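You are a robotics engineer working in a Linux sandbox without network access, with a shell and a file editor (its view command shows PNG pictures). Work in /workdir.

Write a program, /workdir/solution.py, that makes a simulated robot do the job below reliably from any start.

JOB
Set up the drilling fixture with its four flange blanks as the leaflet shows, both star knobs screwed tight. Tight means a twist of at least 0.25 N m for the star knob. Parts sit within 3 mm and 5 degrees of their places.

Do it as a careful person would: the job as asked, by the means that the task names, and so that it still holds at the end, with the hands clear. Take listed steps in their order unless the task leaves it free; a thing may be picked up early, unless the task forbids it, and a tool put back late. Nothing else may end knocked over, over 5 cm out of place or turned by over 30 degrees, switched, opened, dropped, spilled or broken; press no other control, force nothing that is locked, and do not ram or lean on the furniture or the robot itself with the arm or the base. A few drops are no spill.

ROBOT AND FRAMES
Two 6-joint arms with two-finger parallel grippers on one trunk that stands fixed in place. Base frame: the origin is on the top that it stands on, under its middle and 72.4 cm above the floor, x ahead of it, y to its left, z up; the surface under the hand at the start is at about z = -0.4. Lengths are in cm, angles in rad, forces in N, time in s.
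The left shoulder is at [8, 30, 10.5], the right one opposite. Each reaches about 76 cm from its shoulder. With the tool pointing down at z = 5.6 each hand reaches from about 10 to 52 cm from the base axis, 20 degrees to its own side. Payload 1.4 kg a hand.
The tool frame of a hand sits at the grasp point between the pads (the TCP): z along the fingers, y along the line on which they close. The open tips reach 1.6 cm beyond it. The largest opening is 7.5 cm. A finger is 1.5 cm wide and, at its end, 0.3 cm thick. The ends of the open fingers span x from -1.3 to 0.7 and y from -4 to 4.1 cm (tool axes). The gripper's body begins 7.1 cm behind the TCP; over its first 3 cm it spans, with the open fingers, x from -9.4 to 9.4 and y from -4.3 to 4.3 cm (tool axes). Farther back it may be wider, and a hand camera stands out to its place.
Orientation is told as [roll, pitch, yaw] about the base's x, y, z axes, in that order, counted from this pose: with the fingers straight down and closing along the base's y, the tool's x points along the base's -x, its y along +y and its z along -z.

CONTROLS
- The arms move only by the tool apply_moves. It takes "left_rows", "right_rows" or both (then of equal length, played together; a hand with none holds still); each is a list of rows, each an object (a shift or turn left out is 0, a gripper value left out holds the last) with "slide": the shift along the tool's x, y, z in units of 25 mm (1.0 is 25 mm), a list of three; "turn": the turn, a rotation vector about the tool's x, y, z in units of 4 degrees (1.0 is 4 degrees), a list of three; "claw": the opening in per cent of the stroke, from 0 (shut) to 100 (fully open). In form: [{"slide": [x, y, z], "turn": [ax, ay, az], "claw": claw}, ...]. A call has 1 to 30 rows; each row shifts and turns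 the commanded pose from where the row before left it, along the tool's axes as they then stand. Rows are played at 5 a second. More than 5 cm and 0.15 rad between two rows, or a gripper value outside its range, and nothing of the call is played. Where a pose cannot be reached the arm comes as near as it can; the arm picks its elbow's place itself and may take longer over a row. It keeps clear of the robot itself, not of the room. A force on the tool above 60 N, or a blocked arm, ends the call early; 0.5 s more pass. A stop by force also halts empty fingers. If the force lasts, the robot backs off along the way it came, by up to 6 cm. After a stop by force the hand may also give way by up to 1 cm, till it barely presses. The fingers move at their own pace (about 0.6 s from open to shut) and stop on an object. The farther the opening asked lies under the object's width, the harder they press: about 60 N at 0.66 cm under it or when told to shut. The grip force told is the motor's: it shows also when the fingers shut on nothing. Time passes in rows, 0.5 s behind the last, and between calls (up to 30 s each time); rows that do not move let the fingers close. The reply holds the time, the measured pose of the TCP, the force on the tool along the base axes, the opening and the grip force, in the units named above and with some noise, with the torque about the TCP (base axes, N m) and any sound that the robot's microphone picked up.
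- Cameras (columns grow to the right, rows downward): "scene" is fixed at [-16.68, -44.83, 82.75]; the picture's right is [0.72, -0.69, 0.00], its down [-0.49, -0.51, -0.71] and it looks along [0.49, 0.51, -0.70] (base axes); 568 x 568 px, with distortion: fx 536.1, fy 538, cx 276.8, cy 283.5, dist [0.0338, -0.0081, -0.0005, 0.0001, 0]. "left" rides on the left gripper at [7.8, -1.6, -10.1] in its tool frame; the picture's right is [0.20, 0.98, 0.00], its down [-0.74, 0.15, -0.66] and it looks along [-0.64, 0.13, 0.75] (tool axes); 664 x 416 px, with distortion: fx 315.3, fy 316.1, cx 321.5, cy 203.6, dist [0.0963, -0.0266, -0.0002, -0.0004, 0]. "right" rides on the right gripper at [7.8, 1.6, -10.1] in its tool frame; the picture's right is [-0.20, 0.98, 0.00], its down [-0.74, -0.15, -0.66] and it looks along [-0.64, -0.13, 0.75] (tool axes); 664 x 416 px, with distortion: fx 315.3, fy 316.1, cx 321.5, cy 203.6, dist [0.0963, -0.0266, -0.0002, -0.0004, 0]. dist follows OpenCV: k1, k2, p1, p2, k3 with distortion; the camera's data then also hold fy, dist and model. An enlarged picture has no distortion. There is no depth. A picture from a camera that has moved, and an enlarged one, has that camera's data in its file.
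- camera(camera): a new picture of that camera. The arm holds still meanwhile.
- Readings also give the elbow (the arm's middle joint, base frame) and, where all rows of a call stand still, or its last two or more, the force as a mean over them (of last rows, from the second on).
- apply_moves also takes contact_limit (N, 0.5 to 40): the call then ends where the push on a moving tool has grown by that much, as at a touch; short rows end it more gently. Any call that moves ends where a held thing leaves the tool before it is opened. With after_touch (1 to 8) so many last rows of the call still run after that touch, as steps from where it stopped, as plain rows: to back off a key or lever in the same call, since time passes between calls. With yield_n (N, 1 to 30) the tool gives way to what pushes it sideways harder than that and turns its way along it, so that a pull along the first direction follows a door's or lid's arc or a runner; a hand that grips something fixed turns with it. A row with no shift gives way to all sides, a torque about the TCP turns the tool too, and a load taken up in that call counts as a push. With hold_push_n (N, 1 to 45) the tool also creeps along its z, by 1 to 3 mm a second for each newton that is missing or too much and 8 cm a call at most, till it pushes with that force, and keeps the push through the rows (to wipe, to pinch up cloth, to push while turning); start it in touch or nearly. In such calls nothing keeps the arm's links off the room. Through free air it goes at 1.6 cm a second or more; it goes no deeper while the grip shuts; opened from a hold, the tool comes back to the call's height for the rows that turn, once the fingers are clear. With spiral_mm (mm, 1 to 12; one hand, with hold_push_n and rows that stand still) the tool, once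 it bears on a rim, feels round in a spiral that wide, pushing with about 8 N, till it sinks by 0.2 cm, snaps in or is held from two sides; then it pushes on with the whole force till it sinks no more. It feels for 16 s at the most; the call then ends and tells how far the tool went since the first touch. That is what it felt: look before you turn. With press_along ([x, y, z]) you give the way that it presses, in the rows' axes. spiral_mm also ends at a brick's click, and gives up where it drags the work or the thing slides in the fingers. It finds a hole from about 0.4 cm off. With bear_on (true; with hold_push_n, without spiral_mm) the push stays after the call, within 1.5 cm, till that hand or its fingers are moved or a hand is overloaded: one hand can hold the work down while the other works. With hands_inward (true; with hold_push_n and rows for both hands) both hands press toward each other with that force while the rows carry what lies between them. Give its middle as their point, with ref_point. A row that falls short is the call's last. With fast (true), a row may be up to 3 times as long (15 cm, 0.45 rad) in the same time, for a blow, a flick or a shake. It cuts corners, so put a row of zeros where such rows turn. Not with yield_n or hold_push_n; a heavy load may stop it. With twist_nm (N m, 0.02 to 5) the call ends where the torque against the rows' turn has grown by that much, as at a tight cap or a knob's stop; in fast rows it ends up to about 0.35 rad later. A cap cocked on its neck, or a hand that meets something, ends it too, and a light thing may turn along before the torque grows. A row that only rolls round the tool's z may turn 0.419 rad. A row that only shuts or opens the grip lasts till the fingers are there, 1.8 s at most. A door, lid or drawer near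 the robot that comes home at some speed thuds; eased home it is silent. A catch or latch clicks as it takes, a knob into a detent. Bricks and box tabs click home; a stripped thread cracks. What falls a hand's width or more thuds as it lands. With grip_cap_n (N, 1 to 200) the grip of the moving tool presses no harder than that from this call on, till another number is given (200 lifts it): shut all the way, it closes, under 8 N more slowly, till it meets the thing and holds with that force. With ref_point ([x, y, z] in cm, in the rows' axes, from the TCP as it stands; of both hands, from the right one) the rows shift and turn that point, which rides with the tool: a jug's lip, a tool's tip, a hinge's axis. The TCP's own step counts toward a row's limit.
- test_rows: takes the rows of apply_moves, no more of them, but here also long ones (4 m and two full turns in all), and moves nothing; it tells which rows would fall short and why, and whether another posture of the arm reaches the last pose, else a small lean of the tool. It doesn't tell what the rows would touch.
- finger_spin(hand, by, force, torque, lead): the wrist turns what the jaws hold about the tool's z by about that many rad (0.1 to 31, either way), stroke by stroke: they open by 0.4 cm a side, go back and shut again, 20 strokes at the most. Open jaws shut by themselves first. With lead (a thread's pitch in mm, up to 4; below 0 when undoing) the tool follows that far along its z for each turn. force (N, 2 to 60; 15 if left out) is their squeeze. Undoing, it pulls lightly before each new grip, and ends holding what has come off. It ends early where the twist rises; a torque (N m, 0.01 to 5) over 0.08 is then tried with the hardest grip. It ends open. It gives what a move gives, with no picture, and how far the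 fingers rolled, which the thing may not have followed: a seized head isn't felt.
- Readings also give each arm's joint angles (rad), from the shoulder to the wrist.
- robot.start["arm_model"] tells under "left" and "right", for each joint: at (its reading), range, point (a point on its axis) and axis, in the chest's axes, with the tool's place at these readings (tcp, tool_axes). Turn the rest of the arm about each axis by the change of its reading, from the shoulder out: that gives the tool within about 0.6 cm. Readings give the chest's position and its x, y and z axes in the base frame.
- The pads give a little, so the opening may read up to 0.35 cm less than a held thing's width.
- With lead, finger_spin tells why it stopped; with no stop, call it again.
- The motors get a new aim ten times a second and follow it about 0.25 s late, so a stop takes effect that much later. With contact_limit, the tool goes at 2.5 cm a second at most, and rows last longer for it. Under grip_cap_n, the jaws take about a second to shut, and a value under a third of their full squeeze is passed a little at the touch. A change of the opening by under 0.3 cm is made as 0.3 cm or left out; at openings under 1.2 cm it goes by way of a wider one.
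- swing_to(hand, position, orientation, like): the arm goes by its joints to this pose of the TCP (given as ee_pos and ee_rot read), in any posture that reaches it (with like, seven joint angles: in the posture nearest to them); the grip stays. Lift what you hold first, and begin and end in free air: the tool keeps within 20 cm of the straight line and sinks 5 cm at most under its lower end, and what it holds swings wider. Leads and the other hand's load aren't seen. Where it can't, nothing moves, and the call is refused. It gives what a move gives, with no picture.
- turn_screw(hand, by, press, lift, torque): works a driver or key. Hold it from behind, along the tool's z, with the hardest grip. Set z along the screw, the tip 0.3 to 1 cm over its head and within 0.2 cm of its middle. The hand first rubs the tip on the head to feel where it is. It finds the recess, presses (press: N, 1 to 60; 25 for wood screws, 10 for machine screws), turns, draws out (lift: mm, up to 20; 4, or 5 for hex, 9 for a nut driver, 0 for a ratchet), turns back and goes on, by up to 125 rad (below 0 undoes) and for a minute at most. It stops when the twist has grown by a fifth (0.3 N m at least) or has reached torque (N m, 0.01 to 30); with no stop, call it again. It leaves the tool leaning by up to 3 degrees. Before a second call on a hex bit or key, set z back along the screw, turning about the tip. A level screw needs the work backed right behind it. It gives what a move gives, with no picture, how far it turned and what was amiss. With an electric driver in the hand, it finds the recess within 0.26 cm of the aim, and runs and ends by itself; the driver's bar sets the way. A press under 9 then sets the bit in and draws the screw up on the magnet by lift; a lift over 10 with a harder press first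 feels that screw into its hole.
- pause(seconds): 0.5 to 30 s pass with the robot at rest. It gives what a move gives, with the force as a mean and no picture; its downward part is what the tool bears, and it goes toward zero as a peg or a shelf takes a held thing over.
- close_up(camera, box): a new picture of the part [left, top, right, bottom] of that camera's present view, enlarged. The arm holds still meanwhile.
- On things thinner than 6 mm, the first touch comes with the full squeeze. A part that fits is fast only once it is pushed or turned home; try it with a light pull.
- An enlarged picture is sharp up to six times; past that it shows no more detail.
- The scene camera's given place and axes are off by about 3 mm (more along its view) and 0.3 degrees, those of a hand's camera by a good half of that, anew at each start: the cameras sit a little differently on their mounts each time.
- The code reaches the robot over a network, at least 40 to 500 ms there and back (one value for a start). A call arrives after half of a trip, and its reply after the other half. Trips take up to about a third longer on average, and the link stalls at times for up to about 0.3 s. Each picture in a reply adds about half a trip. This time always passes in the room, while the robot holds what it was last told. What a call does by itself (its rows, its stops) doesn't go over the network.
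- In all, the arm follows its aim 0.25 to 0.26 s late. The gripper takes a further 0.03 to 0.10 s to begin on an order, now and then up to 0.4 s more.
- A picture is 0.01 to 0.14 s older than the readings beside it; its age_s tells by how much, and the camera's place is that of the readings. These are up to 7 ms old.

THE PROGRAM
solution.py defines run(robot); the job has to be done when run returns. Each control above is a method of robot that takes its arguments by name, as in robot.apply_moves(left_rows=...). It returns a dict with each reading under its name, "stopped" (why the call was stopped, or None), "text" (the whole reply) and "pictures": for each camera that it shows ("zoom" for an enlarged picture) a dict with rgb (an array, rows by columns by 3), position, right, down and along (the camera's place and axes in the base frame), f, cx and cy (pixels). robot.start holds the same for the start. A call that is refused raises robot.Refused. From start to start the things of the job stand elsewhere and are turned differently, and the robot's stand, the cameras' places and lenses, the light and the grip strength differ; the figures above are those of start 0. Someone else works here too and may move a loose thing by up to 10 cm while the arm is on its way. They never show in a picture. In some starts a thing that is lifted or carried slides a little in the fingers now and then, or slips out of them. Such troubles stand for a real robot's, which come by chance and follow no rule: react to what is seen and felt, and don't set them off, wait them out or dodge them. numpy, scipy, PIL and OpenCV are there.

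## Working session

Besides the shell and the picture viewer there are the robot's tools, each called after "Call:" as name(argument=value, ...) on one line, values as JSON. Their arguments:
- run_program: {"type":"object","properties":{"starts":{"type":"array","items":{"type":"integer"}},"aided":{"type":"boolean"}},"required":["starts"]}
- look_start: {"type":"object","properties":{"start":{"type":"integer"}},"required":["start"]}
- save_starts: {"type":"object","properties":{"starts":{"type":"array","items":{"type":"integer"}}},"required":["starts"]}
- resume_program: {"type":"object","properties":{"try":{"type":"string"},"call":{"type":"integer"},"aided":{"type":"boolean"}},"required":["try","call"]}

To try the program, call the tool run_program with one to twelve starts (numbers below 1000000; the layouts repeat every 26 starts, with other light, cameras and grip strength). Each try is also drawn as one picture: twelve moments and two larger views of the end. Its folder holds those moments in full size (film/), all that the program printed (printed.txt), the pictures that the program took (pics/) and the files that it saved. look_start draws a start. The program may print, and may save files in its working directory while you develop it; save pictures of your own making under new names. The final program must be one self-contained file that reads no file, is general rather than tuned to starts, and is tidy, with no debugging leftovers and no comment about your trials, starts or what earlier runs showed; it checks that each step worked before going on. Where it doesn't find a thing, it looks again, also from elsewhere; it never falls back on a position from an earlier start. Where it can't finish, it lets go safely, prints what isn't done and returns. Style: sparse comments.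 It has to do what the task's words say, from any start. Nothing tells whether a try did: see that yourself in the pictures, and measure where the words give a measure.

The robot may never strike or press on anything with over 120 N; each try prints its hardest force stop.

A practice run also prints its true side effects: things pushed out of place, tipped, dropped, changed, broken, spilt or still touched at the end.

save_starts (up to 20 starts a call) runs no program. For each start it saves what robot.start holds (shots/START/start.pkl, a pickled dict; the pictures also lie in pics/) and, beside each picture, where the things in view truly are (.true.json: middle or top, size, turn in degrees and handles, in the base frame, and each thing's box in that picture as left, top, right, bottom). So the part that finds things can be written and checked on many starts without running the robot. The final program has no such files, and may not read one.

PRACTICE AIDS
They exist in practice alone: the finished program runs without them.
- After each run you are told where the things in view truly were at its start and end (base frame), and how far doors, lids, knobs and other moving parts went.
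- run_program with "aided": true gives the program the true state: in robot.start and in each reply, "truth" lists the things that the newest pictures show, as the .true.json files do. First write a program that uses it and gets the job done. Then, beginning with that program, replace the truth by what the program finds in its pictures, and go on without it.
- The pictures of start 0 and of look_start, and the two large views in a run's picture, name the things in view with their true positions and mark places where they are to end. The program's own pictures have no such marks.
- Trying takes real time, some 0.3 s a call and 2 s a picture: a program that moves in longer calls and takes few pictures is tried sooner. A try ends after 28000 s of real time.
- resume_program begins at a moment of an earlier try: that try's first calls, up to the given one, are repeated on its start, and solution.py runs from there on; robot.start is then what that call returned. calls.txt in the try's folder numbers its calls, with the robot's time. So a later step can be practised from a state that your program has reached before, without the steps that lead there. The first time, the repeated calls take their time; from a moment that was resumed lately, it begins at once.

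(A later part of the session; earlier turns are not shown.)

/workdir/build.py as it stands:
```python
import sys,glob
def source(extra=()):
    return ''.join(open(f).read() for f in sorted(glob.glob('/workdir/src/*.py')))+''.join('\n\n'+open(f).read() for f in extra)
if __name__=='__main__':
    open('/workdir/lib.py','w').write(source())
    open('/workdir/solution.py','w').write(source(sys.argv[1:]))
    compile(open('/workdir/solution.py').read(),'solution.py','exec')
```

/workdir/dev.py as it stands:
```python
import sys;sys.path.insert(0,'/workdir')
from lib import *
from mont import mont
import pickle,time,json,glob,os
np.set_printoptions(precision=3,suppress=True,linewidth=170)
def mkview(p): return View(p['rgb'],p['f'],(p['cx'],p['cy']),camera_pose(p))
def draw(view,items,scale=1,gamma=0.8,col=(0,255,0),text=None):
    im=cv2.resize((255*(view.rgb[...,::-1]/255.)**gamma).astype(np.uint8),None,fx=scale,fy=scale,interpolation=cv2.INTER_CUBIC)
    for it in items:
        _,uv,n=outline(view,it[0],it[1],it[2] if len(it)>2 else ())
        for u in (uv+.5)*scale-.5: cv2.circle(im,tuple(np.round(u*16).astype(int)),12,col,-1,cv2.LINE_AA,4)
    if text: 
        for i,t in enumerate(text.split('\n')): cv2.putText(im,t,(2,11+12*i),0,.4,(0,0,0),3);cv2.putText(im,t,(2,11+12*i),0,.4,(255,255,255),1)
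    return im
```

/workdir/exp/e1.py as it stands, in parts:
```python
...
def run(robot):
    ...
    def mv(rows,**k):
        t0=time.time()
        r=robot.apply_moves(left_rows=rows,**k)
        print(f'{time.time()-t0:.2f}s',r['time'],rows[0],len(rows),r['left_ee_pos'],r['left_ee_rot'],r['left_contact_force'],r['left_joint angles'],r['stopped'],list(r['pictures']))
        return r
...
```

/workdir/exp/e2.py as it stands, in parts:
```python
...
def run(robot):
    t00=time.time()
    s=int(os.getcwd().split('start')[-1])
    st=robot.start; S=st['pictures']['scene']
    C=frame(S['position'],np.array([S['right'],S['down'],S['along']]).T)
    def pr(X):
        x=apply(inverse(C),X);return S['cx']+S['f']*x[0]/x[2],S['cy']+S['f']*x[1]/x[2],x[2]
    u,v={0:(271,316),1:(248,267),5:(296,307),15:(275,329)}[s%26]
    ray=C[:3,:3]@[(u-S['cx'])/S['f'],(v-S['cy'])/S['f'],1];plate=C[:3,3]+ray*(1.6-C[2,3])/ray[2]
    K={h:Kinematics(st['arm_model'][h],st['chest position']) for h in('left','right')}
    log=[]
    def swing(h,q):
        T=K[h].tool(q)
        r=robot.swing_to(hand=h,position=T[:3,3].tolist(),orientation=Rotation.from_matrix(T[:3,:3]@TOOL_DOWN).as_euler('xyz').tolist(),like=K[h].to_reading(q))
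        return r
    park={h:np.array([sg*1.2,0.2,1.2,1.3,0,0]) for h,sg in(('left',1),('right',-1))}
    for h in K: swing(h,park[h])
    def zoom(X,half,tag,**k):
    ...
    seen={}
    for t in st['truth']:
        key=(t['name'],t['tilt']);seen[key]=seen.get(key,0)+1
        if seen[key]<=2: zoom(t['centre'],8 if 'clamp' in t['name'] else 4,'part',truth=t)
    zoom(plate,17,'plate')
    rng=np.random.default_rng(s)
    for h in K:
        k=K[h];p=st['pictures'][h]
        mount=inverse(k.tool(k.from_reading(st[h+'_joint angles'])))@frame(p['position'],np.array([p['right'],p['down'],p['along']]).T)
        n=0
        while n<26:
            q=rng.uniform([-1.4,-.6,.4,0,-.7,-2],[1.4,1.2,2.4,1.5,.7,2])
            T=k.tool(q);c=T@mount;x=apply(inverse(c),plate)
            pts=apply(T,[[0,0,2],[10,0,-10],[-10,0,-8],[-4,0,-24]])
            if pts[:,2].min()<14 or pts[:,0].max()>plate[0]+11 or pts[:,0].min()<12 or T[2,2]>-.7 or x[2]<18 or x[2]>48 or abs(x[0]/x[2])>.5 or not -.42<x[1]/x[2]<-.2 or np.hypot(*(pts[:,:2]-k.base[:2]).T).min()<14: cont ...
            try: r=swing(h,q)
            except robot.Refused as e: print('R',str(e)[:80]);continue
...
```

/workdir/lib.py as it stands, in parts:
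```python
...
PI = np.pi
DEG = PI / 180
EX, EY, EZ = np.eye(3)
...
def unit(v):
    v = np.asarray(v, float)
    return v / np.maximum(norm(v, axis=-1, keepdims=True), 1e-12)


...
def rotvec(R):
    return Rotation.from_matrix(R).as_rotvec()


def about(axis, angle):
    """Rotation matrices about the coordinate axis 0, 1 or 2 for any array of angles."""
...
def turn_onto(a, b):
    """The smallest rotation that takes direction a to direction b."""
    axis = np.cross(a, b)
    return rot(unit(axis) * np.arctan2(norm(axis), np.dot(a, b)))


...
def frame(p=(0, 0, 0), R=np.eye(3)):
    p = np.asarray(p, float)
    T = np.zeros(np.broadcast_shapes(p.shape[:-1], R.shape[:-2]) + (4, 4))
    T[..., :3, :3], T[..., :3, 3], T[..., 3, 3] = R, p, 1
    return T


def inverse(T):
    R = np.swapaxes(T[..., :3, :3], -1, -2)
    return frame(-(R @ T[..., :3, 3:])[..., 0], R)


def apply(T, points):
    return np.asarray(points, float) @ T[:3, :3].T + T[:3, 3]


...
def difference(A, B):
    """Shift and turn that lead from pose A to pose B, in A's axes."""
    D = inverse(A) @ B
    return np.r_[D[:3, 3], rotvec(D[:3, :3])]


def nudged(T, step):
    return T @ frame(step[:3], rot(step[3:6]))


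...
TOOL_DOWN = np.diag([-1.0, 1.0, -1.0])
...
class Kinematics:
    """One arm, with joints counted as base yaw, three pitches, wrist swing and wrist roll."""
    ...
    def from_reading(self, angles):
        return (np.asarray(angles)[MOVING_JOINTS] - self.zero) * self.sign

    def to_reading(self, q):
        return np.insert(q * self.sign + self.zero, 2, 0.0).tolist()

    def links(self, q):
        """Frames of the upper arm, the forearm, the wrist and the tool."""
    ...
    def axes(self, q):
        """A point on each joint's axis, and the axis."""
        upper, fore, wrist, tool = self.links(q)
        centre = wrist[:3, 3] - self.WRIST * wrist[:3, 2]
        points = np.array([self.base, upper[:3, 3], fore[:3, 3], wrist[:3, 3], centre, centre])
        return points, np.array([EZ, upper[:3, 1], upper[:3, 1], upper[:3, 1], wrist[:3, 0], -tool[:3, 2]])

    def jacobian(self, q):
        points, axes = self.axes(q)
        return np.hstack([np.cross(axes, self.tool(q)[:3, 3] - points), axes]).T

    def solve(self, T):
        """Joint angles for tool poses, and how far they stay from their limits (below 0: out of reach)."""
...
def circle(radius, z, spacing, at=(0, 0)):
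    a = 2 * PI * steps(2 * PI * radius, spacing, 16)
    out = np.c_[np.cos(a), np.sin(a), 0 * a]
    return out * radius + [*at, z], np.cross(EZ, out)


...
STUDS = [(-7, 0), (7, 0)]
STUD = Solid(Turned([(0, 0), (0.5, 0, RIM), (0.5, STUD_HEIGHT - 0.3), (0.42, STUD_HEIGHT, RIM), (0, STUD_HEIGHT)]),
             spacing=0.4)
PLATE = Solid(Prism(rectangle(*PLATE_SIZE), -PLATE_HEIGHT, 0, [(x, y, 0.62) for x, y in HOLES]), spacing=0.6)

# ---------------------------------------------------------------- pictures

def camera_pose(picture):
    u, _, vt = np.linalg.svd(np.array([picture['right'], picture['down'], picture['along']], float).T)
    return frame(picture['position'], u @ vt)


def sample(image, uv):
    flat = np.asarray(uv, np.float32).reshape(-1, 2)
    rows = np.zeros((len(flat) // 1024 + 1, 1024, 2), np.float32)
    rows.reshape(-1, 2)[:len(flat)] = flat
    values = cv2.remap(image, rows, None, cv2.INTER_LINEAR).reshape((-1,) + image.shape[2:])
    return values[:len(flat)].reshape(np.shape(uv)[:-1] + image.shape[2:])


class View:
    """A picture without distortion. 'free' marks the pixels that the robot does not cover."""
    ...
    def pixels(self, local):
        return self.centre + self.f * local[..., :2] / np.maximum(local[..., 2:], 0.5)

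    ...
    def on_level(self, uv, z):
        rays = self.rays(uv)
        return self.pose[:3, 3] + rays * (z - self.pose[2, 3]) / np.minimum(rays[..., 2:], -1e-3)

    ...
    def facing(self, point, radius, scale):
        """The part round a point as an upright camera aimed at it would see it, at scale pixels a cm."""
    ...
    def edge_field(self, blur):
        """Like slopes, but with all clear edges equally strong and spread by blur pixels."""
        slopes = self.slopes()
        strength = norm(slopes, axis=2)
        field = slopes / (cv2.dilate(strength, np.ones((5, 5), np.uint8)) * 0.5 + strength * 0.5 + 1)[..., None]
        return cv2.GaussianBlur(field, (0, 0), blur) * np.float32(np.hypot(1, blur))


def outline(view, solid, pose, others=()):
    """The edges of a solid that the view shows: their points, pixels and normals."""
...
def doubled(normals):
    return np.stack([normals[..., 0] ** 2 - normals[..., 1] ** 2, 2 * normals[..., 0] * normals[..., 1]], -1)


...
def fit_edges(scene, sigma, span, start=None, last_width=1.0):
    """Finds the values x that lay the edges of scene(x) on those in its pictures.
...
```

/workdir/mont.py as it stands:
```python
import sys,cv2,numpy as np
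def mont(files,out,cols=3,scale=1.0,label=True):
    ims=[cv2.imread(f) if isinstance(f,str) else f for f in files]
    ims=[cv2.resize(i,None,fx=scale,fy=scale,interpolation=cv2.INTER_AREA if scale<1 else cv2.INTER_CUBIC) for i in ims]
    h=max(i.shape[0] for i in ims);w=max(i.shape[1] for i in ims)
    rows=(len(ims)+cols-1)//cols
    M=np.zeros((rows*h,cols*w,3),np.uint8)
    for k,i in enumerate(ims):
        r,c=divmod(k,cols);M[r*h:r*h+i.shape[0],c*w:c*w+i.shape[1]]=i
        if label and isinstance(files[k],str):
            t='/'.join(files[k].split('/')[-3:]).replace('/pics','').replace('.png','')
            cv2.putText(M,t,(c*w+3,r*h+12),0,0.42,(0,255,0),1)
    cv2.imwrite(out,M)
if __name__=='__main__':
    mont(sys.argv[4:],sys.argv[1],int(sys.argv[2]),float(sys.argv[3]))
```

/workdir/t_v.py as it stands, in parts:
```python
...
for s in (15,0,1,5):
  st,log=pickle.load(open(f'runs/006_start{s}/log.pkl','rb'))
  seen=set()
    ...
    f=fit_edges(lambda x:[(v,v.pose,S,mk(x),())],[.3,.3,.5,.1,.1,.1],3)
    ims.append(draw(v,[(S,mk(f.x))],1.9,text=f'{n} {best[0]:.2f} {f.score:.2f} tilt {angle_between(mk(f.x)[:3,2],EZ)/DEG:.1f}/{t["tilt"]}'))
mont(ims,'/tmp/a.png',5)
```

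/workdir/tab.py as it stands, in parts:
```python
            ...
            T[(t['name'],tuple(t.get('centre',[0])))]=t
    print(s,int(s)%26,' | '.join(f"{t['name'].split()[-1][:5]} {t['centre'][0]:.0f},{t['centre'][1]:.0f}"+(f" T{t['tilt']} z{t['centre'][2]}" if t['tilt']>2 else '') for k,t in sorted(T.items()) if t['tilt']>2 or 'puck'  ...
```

View /tmp/a.png

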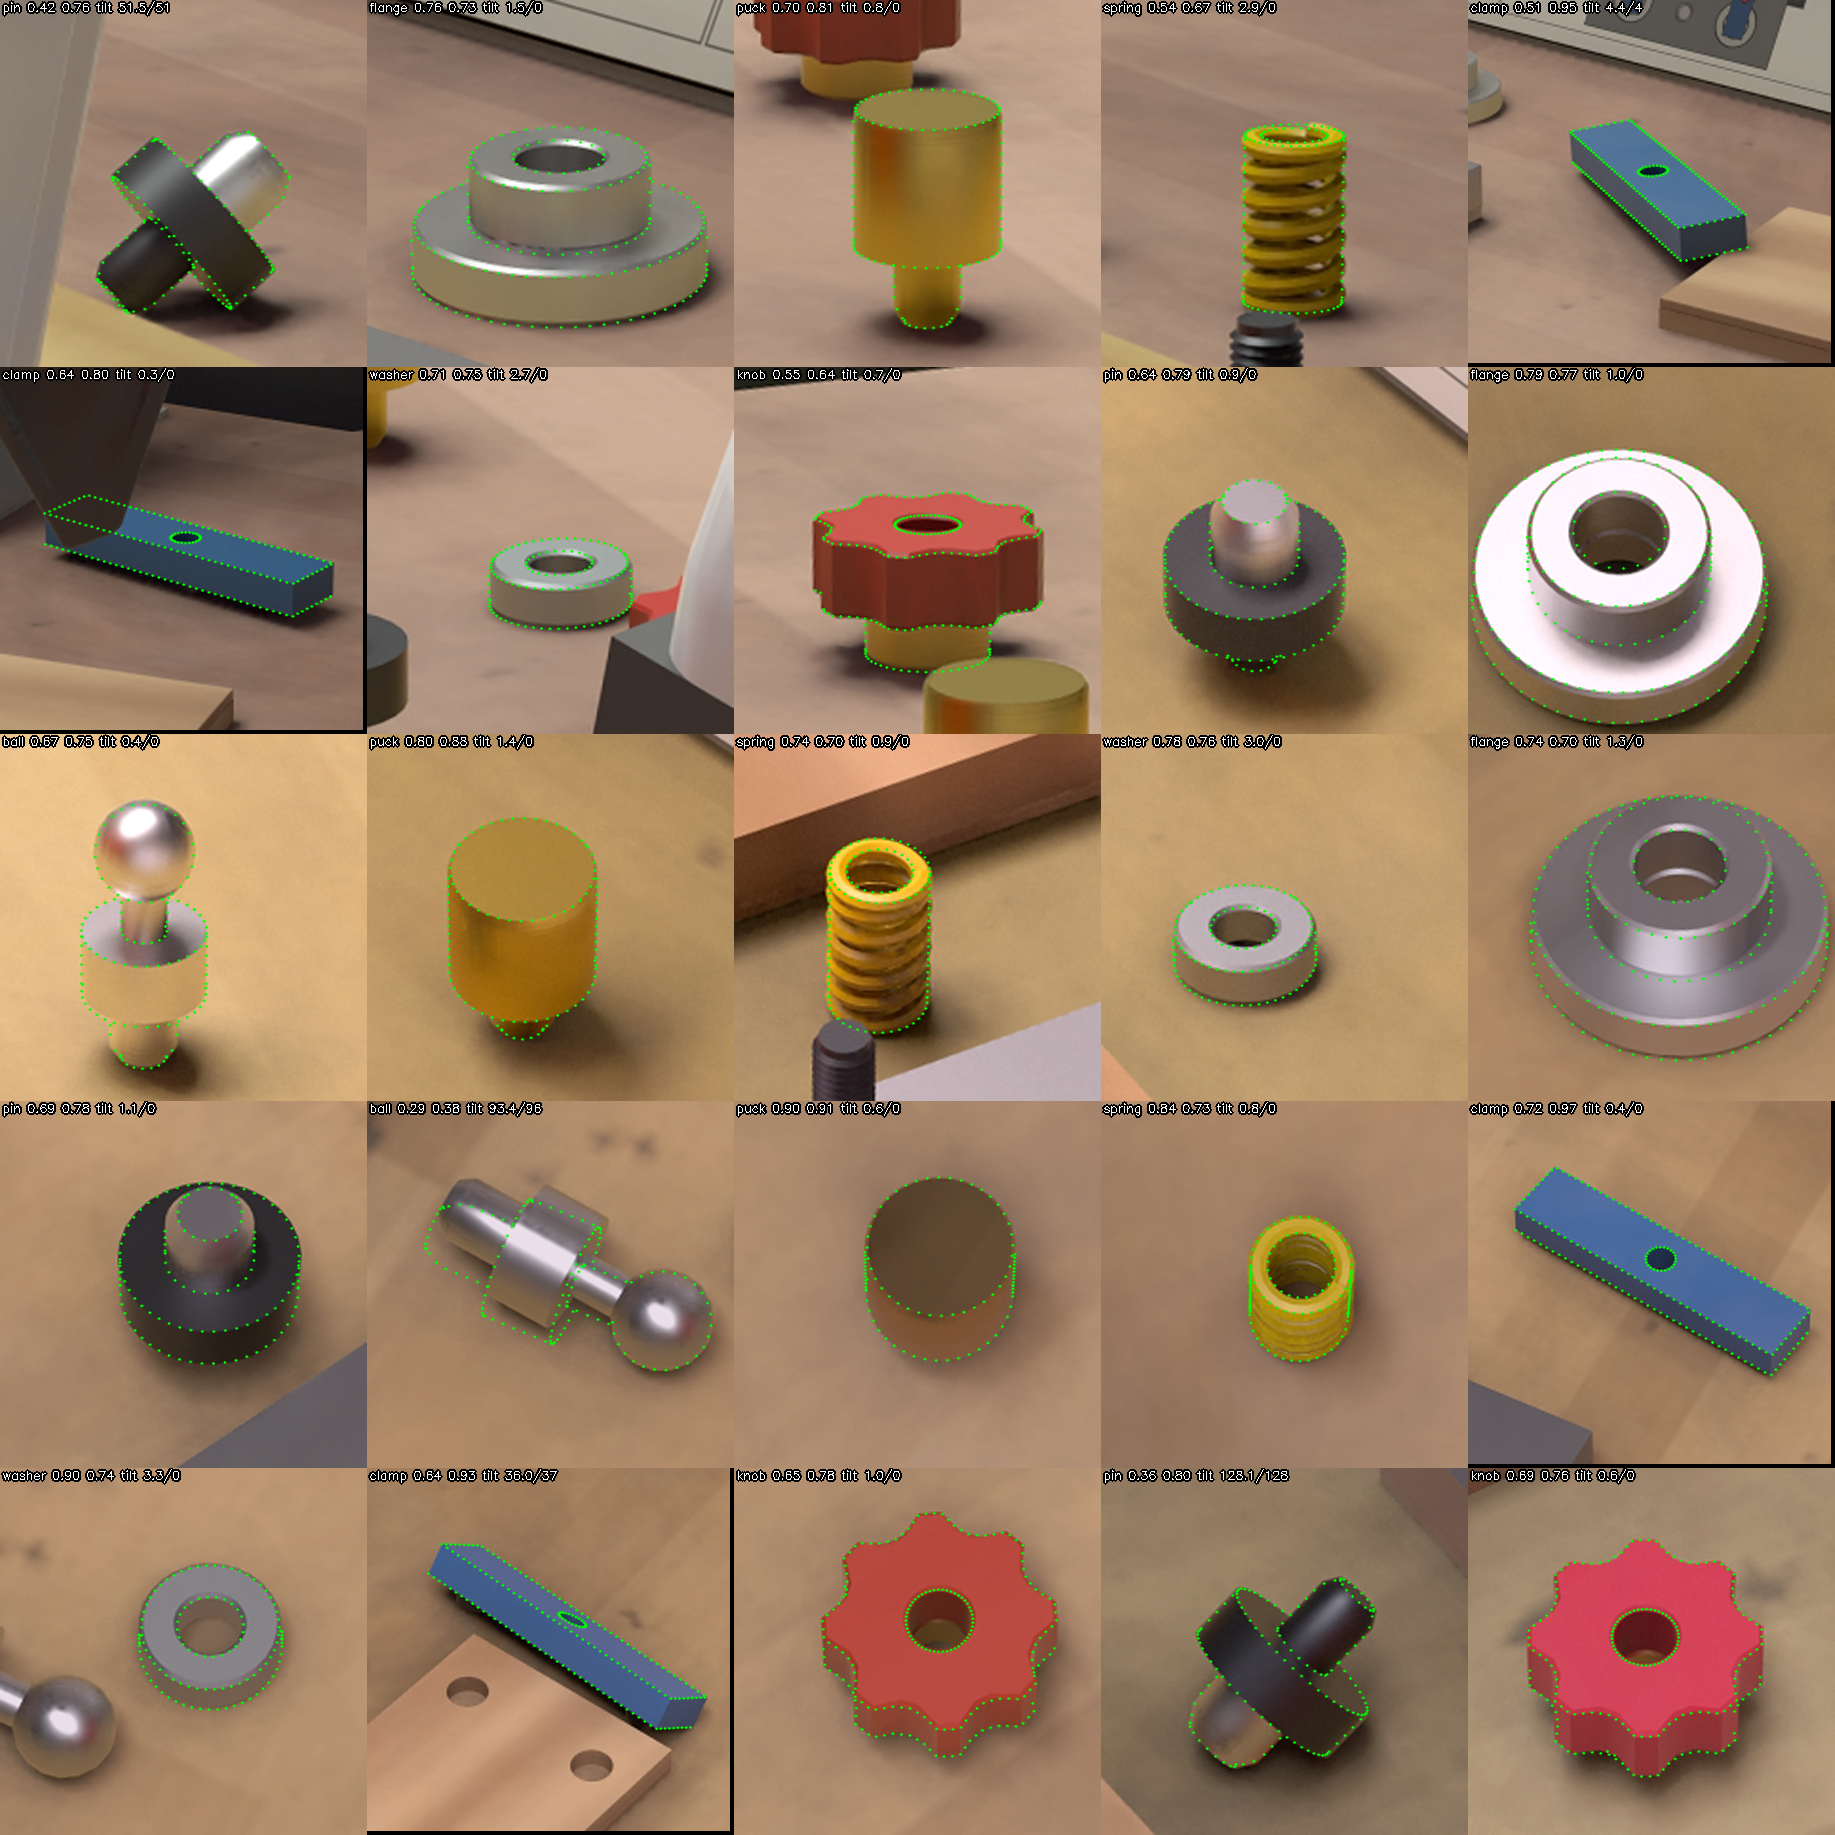

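```bash
cd /workdir; cat > t_cal.py <<'EOF'
from dev import *
def finger_hulls(op):
    out=[]
    for s in(-1,1):
        P=np.array([[.6,0,1.7],[-.9,0,1.7],[.6,.4,1.7],[.9,0,-5],[-8,0,-5],[.9,2.6,-3.8],[-7,2.6,-3.8],[.9,2.6,-7],[-8,0,-7],[-8,2.6,-7],[.9,0,-7]])
        P[:,1]=s*(P[:,1]+op/2);out.append(P)
    out.append(np.array([[x,y,z] for x in(1,-9) for y in(-6,6) for z in(-5.6,-8)]))
    return out
def mask(v,mount,op):
    for P in finger_hulls(op):
        uv=v.pixels(apply(inverse(mount),P));h=cv2.convexHull(uv.astype(np.int32))
        cv2.fillConvexPoly(v.free,h,0);cv2.polylines(v.free,[h],True,0,7)
def plate_items(v,cam,T):
    studs=[(STUD,T@frame([*s,0])) for s in STUDS]
    return [(v,cam,PLATE,T,studs)]+[(v,cam,s,p,()) for s,p in studs]
def coarse(v,T):
    pts=[];ns=[]
    big=View(np.zeros((1400,1400,3),np.uint8),v.f,(700,700),v.pose)
    for _,_,s,p,o in plate_items(big,v.pose,T):
        a,uv,n=outline(big,s,p,o);pts.append(apply(inverse(v.pose)@p,a));ns.append(n)
    pts=np.vstack(pts);d=doubled(np.vstack(ns))
    g=np.array(list(itertools.product(np.arange(-9,9.1,.9),np.arange(-9,9.1,.9),np.arange(-9,9.1,1.5))))*DEG
    Rs=Rotation.from_rotvec(g).as_matrix()
    sc=(sample(v.edge_field(3),v.pixels(pts@Rs))*d).sum(2).mean(1)
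    return Rs[sc.argmax()],sc.max()
if __name__=='__main__':
  res={}
  for s in (0,15,1,5):
    st,log=pickle.load(open(f'runs/006_start{s}/log.pkl','rb'))
    e=[e for e in log if e['tag']=='plate'][0];c=[e for e in log if e['tag']=='cal'][0]['plate'].copy()
    z0=min(t['foot_top_z'][0] for t in st['truth'] if t['tilt']==0);c[2]=z0+2
    v=mkview(e['pic']);w=v.facing(c,17,5);best=(-1,)
    for yaw in np.arange(-PI,0,2*DEG):
        T=frame(c,about(2,yaw));_,uv,nn=outline(w,PLATE,T);g=np.stack(np.meshgrid(*[np.arange(-20,21,1.5)]*2),-1).reshape(-1,2)
        sc=(sample(w.edge_field(1.5),uv+g[:,None])*doubled(nn)).sum(2).mean(1);i=sc.argmax()
        if sc[i]>best[0]: best=sc[i],frame(w.on_level(w.centre+g[i],c[2]),T[:3,:3])
    T=best[1];f=fit_edges(lambda x:plate_items(v,v.pose,nudged(T,x)),[1,1,1,.02,.02,.05],8);T=nudged(T,f.x)
    print(s,'plate',T[:3,3],c[2],rotvec(T[:3,:3])/DEG,f.score,np.sqrt(np.diag(f.spread)))
    ims=[draw(v,[i[2:] for i in plate_items(v,v.pose,T)],0.73)]
    T=frame([*T[:2,3],c[2]],about(2,rotvec(T[:3,:3])[2]))
    out=[]
    for e in log:
        if e['tag']!='cal':continue
        h=e['h'];k=Kinematics(st['arm_model'][h],st['chest position']);r=e['r']
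        E=frame(r[h+'_ee_pos'],Rotation.from_euler('xyz',r[h+'_ee_rot']).as_matrix()@TOOL_DOWN)
        v=mkview(e['pic']);C0=v.pose.copy();mount=inverse(E)@C0;mask(v,mount,7.5)
        R,sc=coarse(v,T);C=v.pose@frame(R=R)
        f=fit_edges(lambda x:plate_items(v,nudged(C,x),T),[1,1,1,.04,.04,.04],8);v.pose=nudged(C,f.x)
        out.append(dict(h=h,q=k.from_reading(r[h+'_joint angles']),E=E,C0=C0,C=v.pose,cov=f.spread,score=f.score,n=f.count,cmd=e['cmd'],F=np.r_[r[h+'_contact_force'],r[h+'_torque']]))
        if len(out)%10==1:
            ims.append(draw(v,[i[2:] for i in plate_items(v,v.pose,T)],1,text=f'{sc:.2f} {f.score:.2f}'))
            d=difference(E,v.pose@inverse(mount));print(h,f'{f.score:.2f}',d[:3],d[3:]/DEG,np.sqrt(np.diag(f.spread)))
    print(np.sort([o['score'] for o in out])[:12])
    res[s]=dict(T=T,out=out,st={k:v for k,v in st.items() if k!='pictures'})
    if s==0: mont(ims[:6],'/tmp/a.png',3,.9)
  pickle.dump(res,open('cal.pkl','wb'))
EOF
time python t_cal.py
```

```text
0 plate [33.85  10.355  1.804] 1.6 [  -0.091    0.385 -102.358] 0.8052950208256568 [0.062 0.036 0.079 0.002 0.002 0.001]
left 0.74 [ 1.101 -0.244 -0.173] [ 1.61  -0.643 -1.989] [0.077 0.121 0.037 0.004 0.002 0.002]
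left 0.83 [-0.29   1.08   0.179] [ 2.033  0.61  -0.257] [0.114 0.11  0.064 0.004 0.003 0.002]
left 0.69 [ 1.081 -0.368 -0.177] [ 2.005  0.104 -1.89 ] [0.065 0.097 0.045 0.003 0.002 0.002]
right 0.73 [-0.013  1.39  -0.366] [-1.446  0.625  3.878] [0.137 0.153 0.078 0.003 0.003 0.003]
right 0.76 [ 0.126 -0.684 -0.146] [ 2.219 -0.105  3.823] [0.102 0.1   0.074 0.003 0.003 0.002]
right 0.72 [ 0.687  1.332 -0.247] [-0.809  1.051  4.235] [0.109 0.129 0.084 0.003 0.003 0.003]
[0.657 0.687 0.697 0.702 0.705 0.705 0.706 0.714 0.719 0.72  0.72  0.724]
15 plate [ 34.913 -19.273   1.763] 1.8 [ -0.543   0.068 -93.833] 0.6274486421684509 [0.129 0.108 0.068 0.001 0.001 0.002]
left 0.82 [-1.132 -0.721 -0.046] [-0.879  0.28  -0.851] [0.072 0.084 0.044 0.003 0.002 0.003]
left 0.78 [ 1.03  -0.082  0.415] [ 0.794  0.287 -0.331] [0.298 0.241 0.127 0.005 0.006 0.003]
left 0.78 [-0.652 -1.215  0.48 ] [-0.646 -0.059 -0.698] [0.093 0.11  0.043 0.003 0.003 0.002]
right 0.92 [-1.346 -0.352 -1.069] [-2.302 -0.773  2.895] [0.182 0.172 0.105 0.005 0.005 0.003]
right 0.87 [ 0.175  0.844 -0.479] [ 2.025 -1.231  4.687] [0.07  0.086 0.046 0.003 0.002 0.002]
right 0.96 [-0.789 -0.429 -0.919] [-2.256 -1.117  3.086] [0.134 0.172 0.097 0.005 0.004 0.003]
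[0.687 0.706 0.732 0.736 0.738 0.746 0.762 0.762 0.764 0.768 0.772 0.778]
1 plate [ 34.459 -10.02    2.374] 1.6 [ -0.146   0.001 -83.783] 0.8865990090967264 [0.038 0.034 0.081 0.002 0.002 0.001]
left 0.81 [-0.869 -1.283 -1.058] [-1.763 -1.601  0.222] [0.059 0.074 0.037 0.003 0.002 0.002]
left 0.85 [ 1.175 -0.087  0.045] [ 1.686 -1.702  2.305] [0.137 0.125 0.095 0.004 0.004 0.002]
left 0.85 [-1.238  0.465 -0.476] [-2.859  1.291  1.092] [0.075 0.097 0.073 0.003 0.002 0.002]
right 0.87 [-0.281 -0.686  0.114] [ 1.635 -1.182 -2.145] [0.196 0.214 0.101 0.008 0.007 0.002]
right 0.82 [-0.416 -0.674 -0.082] [ 1.134 -0.914 -3.184] [0.148 0.171 0.077 0.004 0.004 0.002]
right 0.76 [ 0.269 -0.499 -0.019] [ 1.641  1.089 -3.076] [0.068 0.075 0.034 0.003 0.003 0.002]
[0.657 0.664 0.678 0.697 0.711 0.716 0.718 0.719 0.729 0.73  0.743 0.743]
5 plate [ 30.249 -14.223   1.985] 1.6 [ -0.079   0.163 -95.958] 0.8127039357938332 [0.058 0.057 0.085 0.002 0.002 0.001]
left 0.83 [1.675 0.254 0.155] [ 1.92   3.735 -1.094] [0.088 0.12  0.102 0.004 0.002 0.003]
left 0.83 [ 2.011 -0.896  0.303] [3.97  2.194 0.202] [0.117 0.125 0.063 0.003 0.003 0.003]
left 0.93 [-1.233  1.637  0.401] [-4.755 -0.585 -0.558] [0.1   0.083 0.05  0.003 0.003 0.002]
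right 0.84 [ 0.418 -0.726 -0.114] [ 0.241  0.312 -2.088] [0.178 0.171 0.056 0.004 0.004 0.002]
right 0.89 [ 0.183 -1.075 -0.158] [-0.054  1.351 -2.342] [0.091 0.126 0.054 0.004 0.003 0.002]
right 0.88 [ 0.576 -0.937 -0.279] [ 0.617  1.305 -1.585] [0.096 0.106 0.044 0.003 0.003 0.002]
[0.744 0.77  0.78  0.782 0.785 0.785 0.788 0.79  0.792 0.8   0.8   0.803]
real	0m38.002s
user	0m36.837s
sys	0m3.435s
```

View /tmp/a.png

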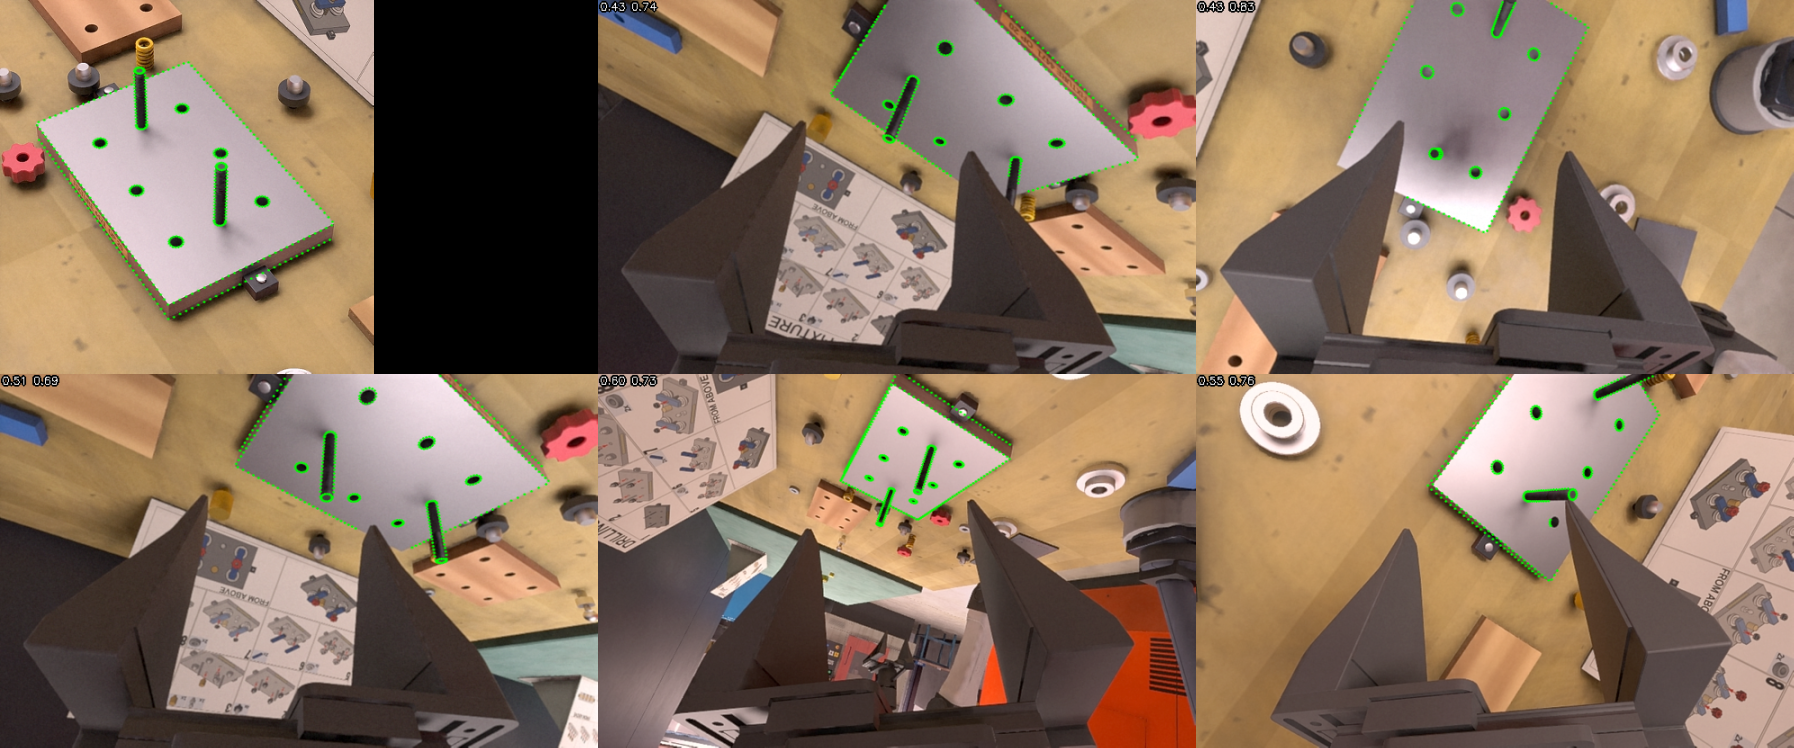

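```bash
cd /workdir; cat > t_cal2.py <<'EOF'
from dev import *
from scipy.optimize import least_squares
res=pickle.load(open('cal.pkl','rb'))
def torques(k,q):
    upper,fore,wrist,tool=k.links(q);P,A=k.axes(q)
    m=[(1,1.3,apply(upper,[0,0,13])),(2,1.0,apply(fore,[0,0,13])),(3,.45,apply(wrist,[2,0,-5])),(4,.35,apply(tool,[-4.41,0,-13])),(5,.7,apply(tool,[-3.9,0,-7]))]
    t=np.zeros(6)
    for last,mass,c in m:
        t[:last+1]+=(np.cross(c-P,-9.81*mass*EZ)*A).sum(1)[:last+1]/100
    return t
def run(s,h,terms,verbose=False):
    R=res[s];k=Kinematics(R['st']['arm_model'][h],R['st']['chest position']);O=[o for o in R['out'] if o['h']==h]
    M=[inverse(o['E'])@o['C0'] for o in O];mount=nudged(M[0],np.mean([difference(M[0],m) for m in M],0))
    Q=np.array([k.solve(o['C0']@inverse(mount))[0] for o in O])
    tq=np.array([torques(k,q) for q in Q]);dr=np.sign(np.diff(np.vstack([[np.sign(k.base[1])*1.2,0.2,1.2,1.3,0,0],Q]),axis=0))
    F={'off':np.ones_like(Q),'tq':tq,'sg':np.tanh(tq/.03),'dir':dr,'lin':Q-Q.mean(0),'sin':np.sin(Q),'cos':np.cos(Q)}
    def f(x,raw=False):
        dq=sum(F[t]*x[12+6*i:18+6*i] for i,t in enumerate(terms))
        C=k.tool(Q+dq)@nudged(mount,x[:6]);W=nudged(R['T'],x[6:12])@inverse(R['T'])
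        d=np.array([difference(W@o['C'],c) for o,c in zip(O,C)])
        if raw: return d,np.array([difference(W@o['C']@inverse(mount),c@inverse(mount)) for o,c in zip(O,C)]),np.array([k.solve(W@o['C']@inverse(nudged(mount,x[:6])))[0] for o in O])-Q-dq
        return np.r_[np.concatenate([l@e for l,e in zip(L,d)]),x[:12]/[.2,.2,.2,.004,.004,.004,1,1,1,1e-4,1e-4,.01],x[12:]/.05]
    L=[np.linalg.inv(np.linalg.cholesky(o['cov']+np.diag([.03**2]*3+[.001**2]*3))) for o in O]
    r=least_squares(f,np.zeros(12+6*len(terms)),max_nfev=4)
    d,dt,dq=f(r.x,True)
    print(s,h[0],terms,'chi',round(2*r.cost/len(O)/6,2),'tcp',dt[:,:3].std(0).round(2),'deg',(dt[:,3:].std(0)/DEG).round(2),'q',(dq.std(0)/DEG).round(2))
    if verbose:
        print('    mount',r.x[:3].round(2),(r.x[3:6]/DEG).round(2),'plate',r.x[6:9].round(2),(r.x[11]/DEG).round(2),*[f'\n    {t} {(r.x[12+6*i:18+6*i]/DEG).round(2)}' for i,t in enumerate(terms)])
    return Q,dq,tq,dr,O
if __name__=='__main__':
  for s,h in((0,'left'),(5,'right')):
    for terms in(['off'],['off','tq'],['off','tq','sg'],['off','tq','dir'],['off','tq','lin'],['off','tq','sin','cos']): run(s,h,terms)
  for s in res:
    for h in('left','right'): run(s,h,['off','tq','sg','dir'],s in(0,5))
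EOF
time python t_cal2.py
```

```text
0 l ['off'] chi 4.56 tcp [0.12 0.09 0.12] deg [0.27 0.35 0.43] q [0.23 0.35 0.51 0.45 0.36 0.42]
0 l ['off', 'tq'] chi 3.77 tcp [0.11 0.09 0.1 ] deg [0.2  0.34 0.43] q [0.29 0.34 0.47 0.38 0.39 0.47]
0 l ['off', 'tq', 'sg'] chi 3.28 tcp [0.1  0.09 0.1 ] deg [0.21 0.31 0.43] q [0.29 0.32 0.45 0.36 0.38 0.46]
0 l ['off', 'tq', 'dir'] chi 2.07 tcp [0.11 0.08 0.1 ] deg [0.21 0.33 0.23] q [0.32 0.35 0.47 0.36 0.41 0.33]
0 l ['off', 'tq', 'lin'] chi 3.21 tcp [0.1  0.08 0.1 ] deg [0.19 0.33 0.37] q [0.3  0.32 0.46 0.37 0.4  0.42]
0 l ['off', 'tq', 'sin', 'cos'] chi 3.1 tcp [0.1  0.08 0.1 ] deg [0.19 0.31 0.38] q [0.3  0.31 0.45 0.36 0.38 0.41]
5 r ['off'] chi 13.28 tcp [0.13 0.09 0.07] deg [0.25 0.42 0.86] q [0.39 0.33 0.27 0.27 0.47 0.68]
5 r ['off', 'tq'] chi 11.12 tcp [0.13 0.09 0.06] deg [0.17 0.4  0.75] q [0.26 0.28 0.25 0.22 0.4  0.72]
5 r ['off', 'tq', 'sg'] chi 9.98 tcp [0.12 0.08 0.06] deg [0.16 0.38 0.72] q [0.25 0.28 0.25 0.21 0.38 0.71]
5 r ['off', 'tq', 'dir'] chi 2.77 tcp [0.1  0.06 0.04] deg [0.14 0.27 0.26] q [0.18 0.26 0.24 0.21 0.24 0.28]
5 r ['off', 'tq', 'lin'] chi 8.84 tcp [0.12 0.09 0.06] deg [0.18 0.38 0.64] q [0.27 0.24 0.23 0.21 0.4  0.66]
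5 r ['off', 'tq', 'sin', 'cos'] chi 8.71 tcp [0.11 0.09 0.06] deg [0.17 0.37 0.64] q [0.28 0.26 0.26 0.22 0.39 0.66]
0 l ['off', 'tq', 'sg', 'dir'] chi 1.6 tcp [0.1  0.08 0.1 ] deg [0.2  0.31 0.23] q [0.32 0.33 0.45 0.35 0.39 0.33]
    mount [0.08 0.01 0.35] [-0.03 -0.04 -0.08] plate [-0.2   1.44 -0.09] -0.15 
    off [ 0.16 -0.48  0.15 -1.35 -0.65  1.58] 
    tq [ 0.    0.11  0.07  0.37 -0.42 -0.16] 
    sg [ 0.   -0.48  0.15 -0.83  0.38  0.  ] 
    dir [-0.09 -0.03 -0.03 -0.03 -0.13 -0.33]
0 r ['off', 'tq', 'sg', 'dir'] chi 2.02 tcp [0.19 0.12 0.12] deg [0.28 0.27 0.23] q [0.32 0.42 0.72 0.47 0.34 0.29]
    mount [ 0.12 -0.18  0.07] [ 0.01 -0.06 -0.07] plate [-0.44  0.15 -0.37] -0.01 
    off [-0.06  0.03  0.39  0.44  0.07 -3.23] 
    tq [-0.    0.01 -0.04  0.57  1.45  0.35] 
    sg [ 0.    0.03  0.39  0.44 -0.11 -0.1 ] 
    dir [-0.08  0.05  0.01 -0.11 -0.06 -0.28]
15 l ['off', 'tq', 'sg', 'dir'] chi 4.64 tcp [0.15 0.12 0.09] deg [0.21 0.28 0.27] q [0.23 0.64 1.23 0.8  0.24 0.34]
15 r ['off', 'tq', 'sg', 'dir'] chi 2.56 tcp [0.09 0.05 0.07] deg [0.19 0.25 0.24] q [0.24 0.15 0.22 0.21 0.32 0.3 ]
1 l ['off', 'tq', 'sg', 'dir'] chi 1.26 tcp [0.06 0.06 0.07] deg [0.1  0.17 0.12] q [0.12 0.19 0.37 0.31 0.13 0.14]
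1 r ['off', 'tq', 'sg', 'dir'] chi 1.38 tcp [0.09 0.08 0.08] deg [0.2  0.24 0.16] q [0.27 0.39 0.48 0.32 0.28 0.29]
5 l ['off', 'tq', 'sg', 'dir'] chi 4.04 tcp [0.09 0.11 0.11] deg [0.2  0.2  0.32] q [0.19 0.22 0.45 0.35 0.19 0.41]
    mount [ 0.08  0.09 -0.3 ] [-0.21  0.08  0.04] plate [ 0.22 -1.18  0.93] 0.32 
    off [-0.05 -0.09 -1.45  2.54  0.82 -0.28] 
    tq [ 0.    0.05  0.44 -0.21  0.   -0.03] 
    sg [-0.   -0.09 -1.45  2.54  0.12  0.45] 
    dir [-0.09  0.03  0.02 -0.11 -0.29 -0.69]
5 r ['off', 'tq', 'sg', 'dir'] chi 2.65 tcp [0.09 0.06 0.04] deg [0.14 0.26 0.27] q [0.18 0.25 0.23 0.2  0.24 0.27]
    mount [0.02 0.36 0.04] [ 0.13 -0.04 -0.05] plate [0.38 0.68 0.49] 0.15 
    off [-0.71 -0.   -0.35  0.42  1.26  1.93] 
    tq [ 0.    0.04 -0.01  0.22  0.31  0.12] 
    sg [ 0.   -0.   -0.35  0.18  0.07 -0.23] 
    dir [-0.09 -0.01 -0.03 -0.08 -0.3  -0.83]
real	0m3.810s
user	0m3.931s
sys	0m0.064s
```

```bash
cd /workdir
cat > t_v.py <<'EOF'
from t_cal2 import *
for s in res:
  for h in ('left','right'):
    R=res[s];k=Kinematics(R['st']['arm_model'][h],R['st']['chest position']);O=[o for o in R['out'] if o['h']==h]
    Q=np.array([o['q'] for o in O]);Cm=np.array([o['cmd'] for o in O]);tq=np.array([torques(k,q) for q in Q])[1:]
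    d=np.diff(Q,axis=0);e=(Cm-Q)[1:];txt=''
    for j in range(6):
        m=abs(d[:,j])>.05;A=np.c_[np.ones(m.sum()),np.sign(d[m,j])];c=np.linalg.lstsq(A,e[m,j],rcond=None)[0]
        txt+=f' | {c[0]*1e3:5.1f} {c[1]*1e3:4.1f} ~{(e[m,j]-A@c).std()*1e3:3.1f}'
    tau=np.array([-k.jacobian(o['q']).T@(o['F']*[.01,.01,.01,1,1,1]) for o in O])[1:]
    print(s,h[0],txt,'K',((tau*e).sum(0)/(e*e).sum(0)).round(0))
EOF
python t_v.py
```

```text
0 l  |   1.4  4.6 ~2.9 |   3.8  7.6 ~8.6 |  -1.9 20.1 ~4.4 |   2.0 25.2 ~6.9 |  -3.5 39.6 ~12.8 |  -1.2 57.6 ~19.1 K [ 35. -16.  51. -15.   1.   0.]
0 r  |  -0.3  4.5 ~4.3 |   4.8  5.9 ~8.3 |  -3.2 18.1 ~8.7 |  -3.3 37.9 ~18.7 |   4.0 38.6 ~14.2 |  -2.8 63.2 ~20.3 K [ 45. -13.  53.  -6.  -0.   1.]
15 l  |   2.4  3.5 ~5.0 |   3.9 12.9 ~11.7 |  -1.0 19.2 ~10.0 |  -0.5 38.9 ~13.5 |   1.0 35.5 ~14.5 |   0.9 71.9 ~16.2 K [  8. -20.  58. -15.   1.   0.]
15 r  |  -0.5  6.8 ~2.5 |   0.8  8.2 ~7.5 |  -0.4 19.0 ~5.0 |   3.8 26.6 ~11.3 |  -4.6 42.3 ~14.2 |  -3.1 62.3 ~17.8 K [ 24. -20.  57. -12.  -1.   1.]
1 l  |   0.7  5.4 ~4.4 |   3.6 10.5 ~9.2 |  -3.5 21.0 ~5.9 |   2.5 32.6 ~10.1 |  -3.3 39.7 ~18.2 |  -4.2 70.9 ~15.8 K [ 29. -32.  57. -15.  -0.   0.]
1 r  |  -1.2  6.9 ~3.7 |   2.6 11.6 ~8.7 |  -2.3 19.4 ~3.3 |   2.6 30.6 ~11.1 |  -3.8 37.5 ~15.0 |   1.2 67.8 ~17.3 K [ 21. -18.  58. -15.  -0.   0.]
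5 l  |   1.2  4.6 ~4.3 |   5.4  9.9 ~11.9 |  -1.6 22.0 ~5.2 |   0.3 28.9 ~9.8 |   1.6 33.8 ~10.3 |   4.2 60.2 ~23.5 K [ 38. -18.  54. -16.   0.   1.]
5 r  |   0.3  5.9 ~2.1 |   1.5  7.8 ~5.5 |  -0.8 17.0 ~2.9 |   0.8 20.7 ~5.0 |  -0.3 34.1 ~15.9 |   3.0 69.7 ~14.8 K [ 12. -12.  55.  -1.   1.   0.]
```

```bash
cd /workdir; cat > exp/e3.py <<'EOF'
import pickle, time, os
def run(robot):
    s=int(os.getcwd().split('start')[-1])
    st=robot.start; S=st['pictures']['scene'];C=camera_pose(S)
    K={h:Kinematics(st['arm_model'][h],st['chest position']) for h in('left','right')}
    log=[];cmd={};Q={}
    def read(r):
        for h in K: Q[h]=K[h].solve(frame(r[h+'_ee_pos'],Rotation.from_euler('xyz',r[h+'_ee_rot']).as_matrix()@TOOL_DOWN))[0]
        return r
    def swing(h,q):
        T=K[h].tool(q);cmd[h]=q
        robot.swing_to(hand=h,position=T[:3,3].tolist(),orientation=Rotation.from_matrix(T[:3,:3]@TOOL_DOWN).as_euler('xyz').tolist(),like=K[h].to_reading(q))
        return read(robot.pause(seconds=.5))
    def play(paths,tag):
        kw={};e=dict(tag=tag,q0=dict(Q),c0=dict(cmd))
        for h,qs in paths.items():
            rows=[]
            for q in qs:
                d=difference(K[h].tool(cmd[h]),K[h].tool(q));cmd[h]=q
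                rows.append({'slide':(d[:3]/2.5).tolist(),'turn':(d[3:]/DEG/4).tolist()})
            kw[h+'_rows']=rows
        r=read(robot.apply_moves(**kw));r.pop('truth',0);log.append(dict(e,q1=dict(Q),c1=dict(cmd),r=r))
    def zoom(X,half,tag,**k):
        x=apply(inverse(C),X);u,v,w=S['cx']+S['f']*x[0]/x[2],S['cy']+S['f']*x[1]/x[2],half*S['f']/x[2]
        log.append(dict(tag=tag,pic=robot.close_up(camera='scene',box=[u-w,v-w,u+w,v+w])['pictures']['zoom'],**k))
    if s==15:
        h='right';k=K[h]
        for roll,claw in((0,100),(1,100),(2,0),(3,0)):
            P=np.array([28,-55,17.]);d=unit((P+[0,0,4]-C[:3,3]));yaw=np.arctan2(d[1],d[0])-PI/2*(1,2,2,1)[roll]
            q,m=k.solve(frame(P,turn_onto(unit(d*[1,1,0]),d)@about(2,yaw)@TOOL_DOWN))
            try:
                swing(h,q);r=robot.apply_moves(right_rows=[{'claw':claw}]*3)
                zoom(P+[0,0,5],12,'hand',r=r)
                log.append(dict(tag='own',pic=robot.close_up(camera=h,box=[0,0,664,416])['pictures']['zoom'],r=r))
            except robot.Refused as e: print(e,m)
    rng=np.random.default_rng(s)
    D=np.array([.006,.014,.012,.012,.016,.005])
    for x in (28,40,50):
        q0={h:K[h].solve(frame([x,np.sign(K[h].base[1])*42,12],TOOL_DOWN))[0] for h in K}
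        for h in K: swing(h,q0[h])
        for i in range(5):
            tg={h:q0[h]+rng.uniform(-.06,.06,6) for h in K}
            play({h:[Q[h]+(tg[h]-Q[h])*a+D*np.sign(tg[h]-Q[h]) for a in(.33,.67,1,1)] for h in K},'big')
            for j in range(5):
                tg={h:Q[h]+rng.uniform(-.012,.012,6) for h in K}
                play({h:[Q[h]+(tg[h]-Q[h])*a+D*np.sign(tg[h]-Q[h]) for a in(1,1)] for h in K},'small')
            play({h:[cmd[h]]*2 for h in K},'still')
    pickle.dump((st,log),open('log.pkl','wb'))
EOF
python build.py exp/e3.py
cat > t_v.py <<'EOF'
from dev import *
ims=[]
for s in (15,0):
  st,log=pickle.load(open(sorted(glob.glob(f'runs/*_start{s}/log.pkl'))[-1],'rb'))
  for h in ('left','right')[:1+(s==15)]:
    L=[e for e in log if 'q0' in e];k=Kinematics(st['arm_model'][h],st['chest position'])
    for j in range(6):
        im=np.full((300,300,3),255,np.uint8);P=lambda x,y:(int(150+x*4000),int(150-y*5000))
        for g in np.arange(-.03,.031,.01): cv2.line(im,P(g,-1),P(g,1),(220,)*3);cv2.line(im,P(-1,g),P(1,g),(220,)*3)
        for i,e in enumerate(L):
            x=np.clip(e['c1'][h][j]-e['q0'][h][j],-.036,.036);y=e['c1'][h][j]-e['q1'][h][j]
            cv2.circle(im,P(x,y),2 if e['tag']!='still' else 3,[(255,0,0),(0,160,0),(0,0,255)][i//35],-1 if e['tag']!='still' else 1)
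        cv2.putText(im,f'{s}{h[0]} j{j}',(3,12),0,.45,0);ims.append(im)
    E=np.array([e['c1'][h]-e['q1'][h] for e in L]);tau=np.array([-k.jacobian(e['q1'][h]).T@np.r_[np.array(e['r'][h+'_contact_force'])*.01,e['r'][h+'_torque']] for e in L])
    fits=[np.polyfit(E[:,j],tau[:,j],1) for j in range(6)]
    print(s,h,np.array(fits).T.round(2).tolist(),np.array([(tau[:,j]-np.polyval(fits[j],E[:,j])).std() for j in range(6)]))
  if s==15:
    k=Kinematics(st['arm_model']['right'],st['chest position']);g=[]
    for i,e in enumerate([e for e in log if e['tag']=='hand']):
        r=e['r'];T=k.tool(k.from_reading(r['right_joint angles']))
        v=mkview(e['pic']).facing(apply(T,[0,0,-5]),11,30);g.append(draw(v,[],1,.55)[60:-60])
    mont(g,'/tmp/b.png',2)
mont(ims,'/tmp/a.png',6)
EOF
```

```text
(no output)
```

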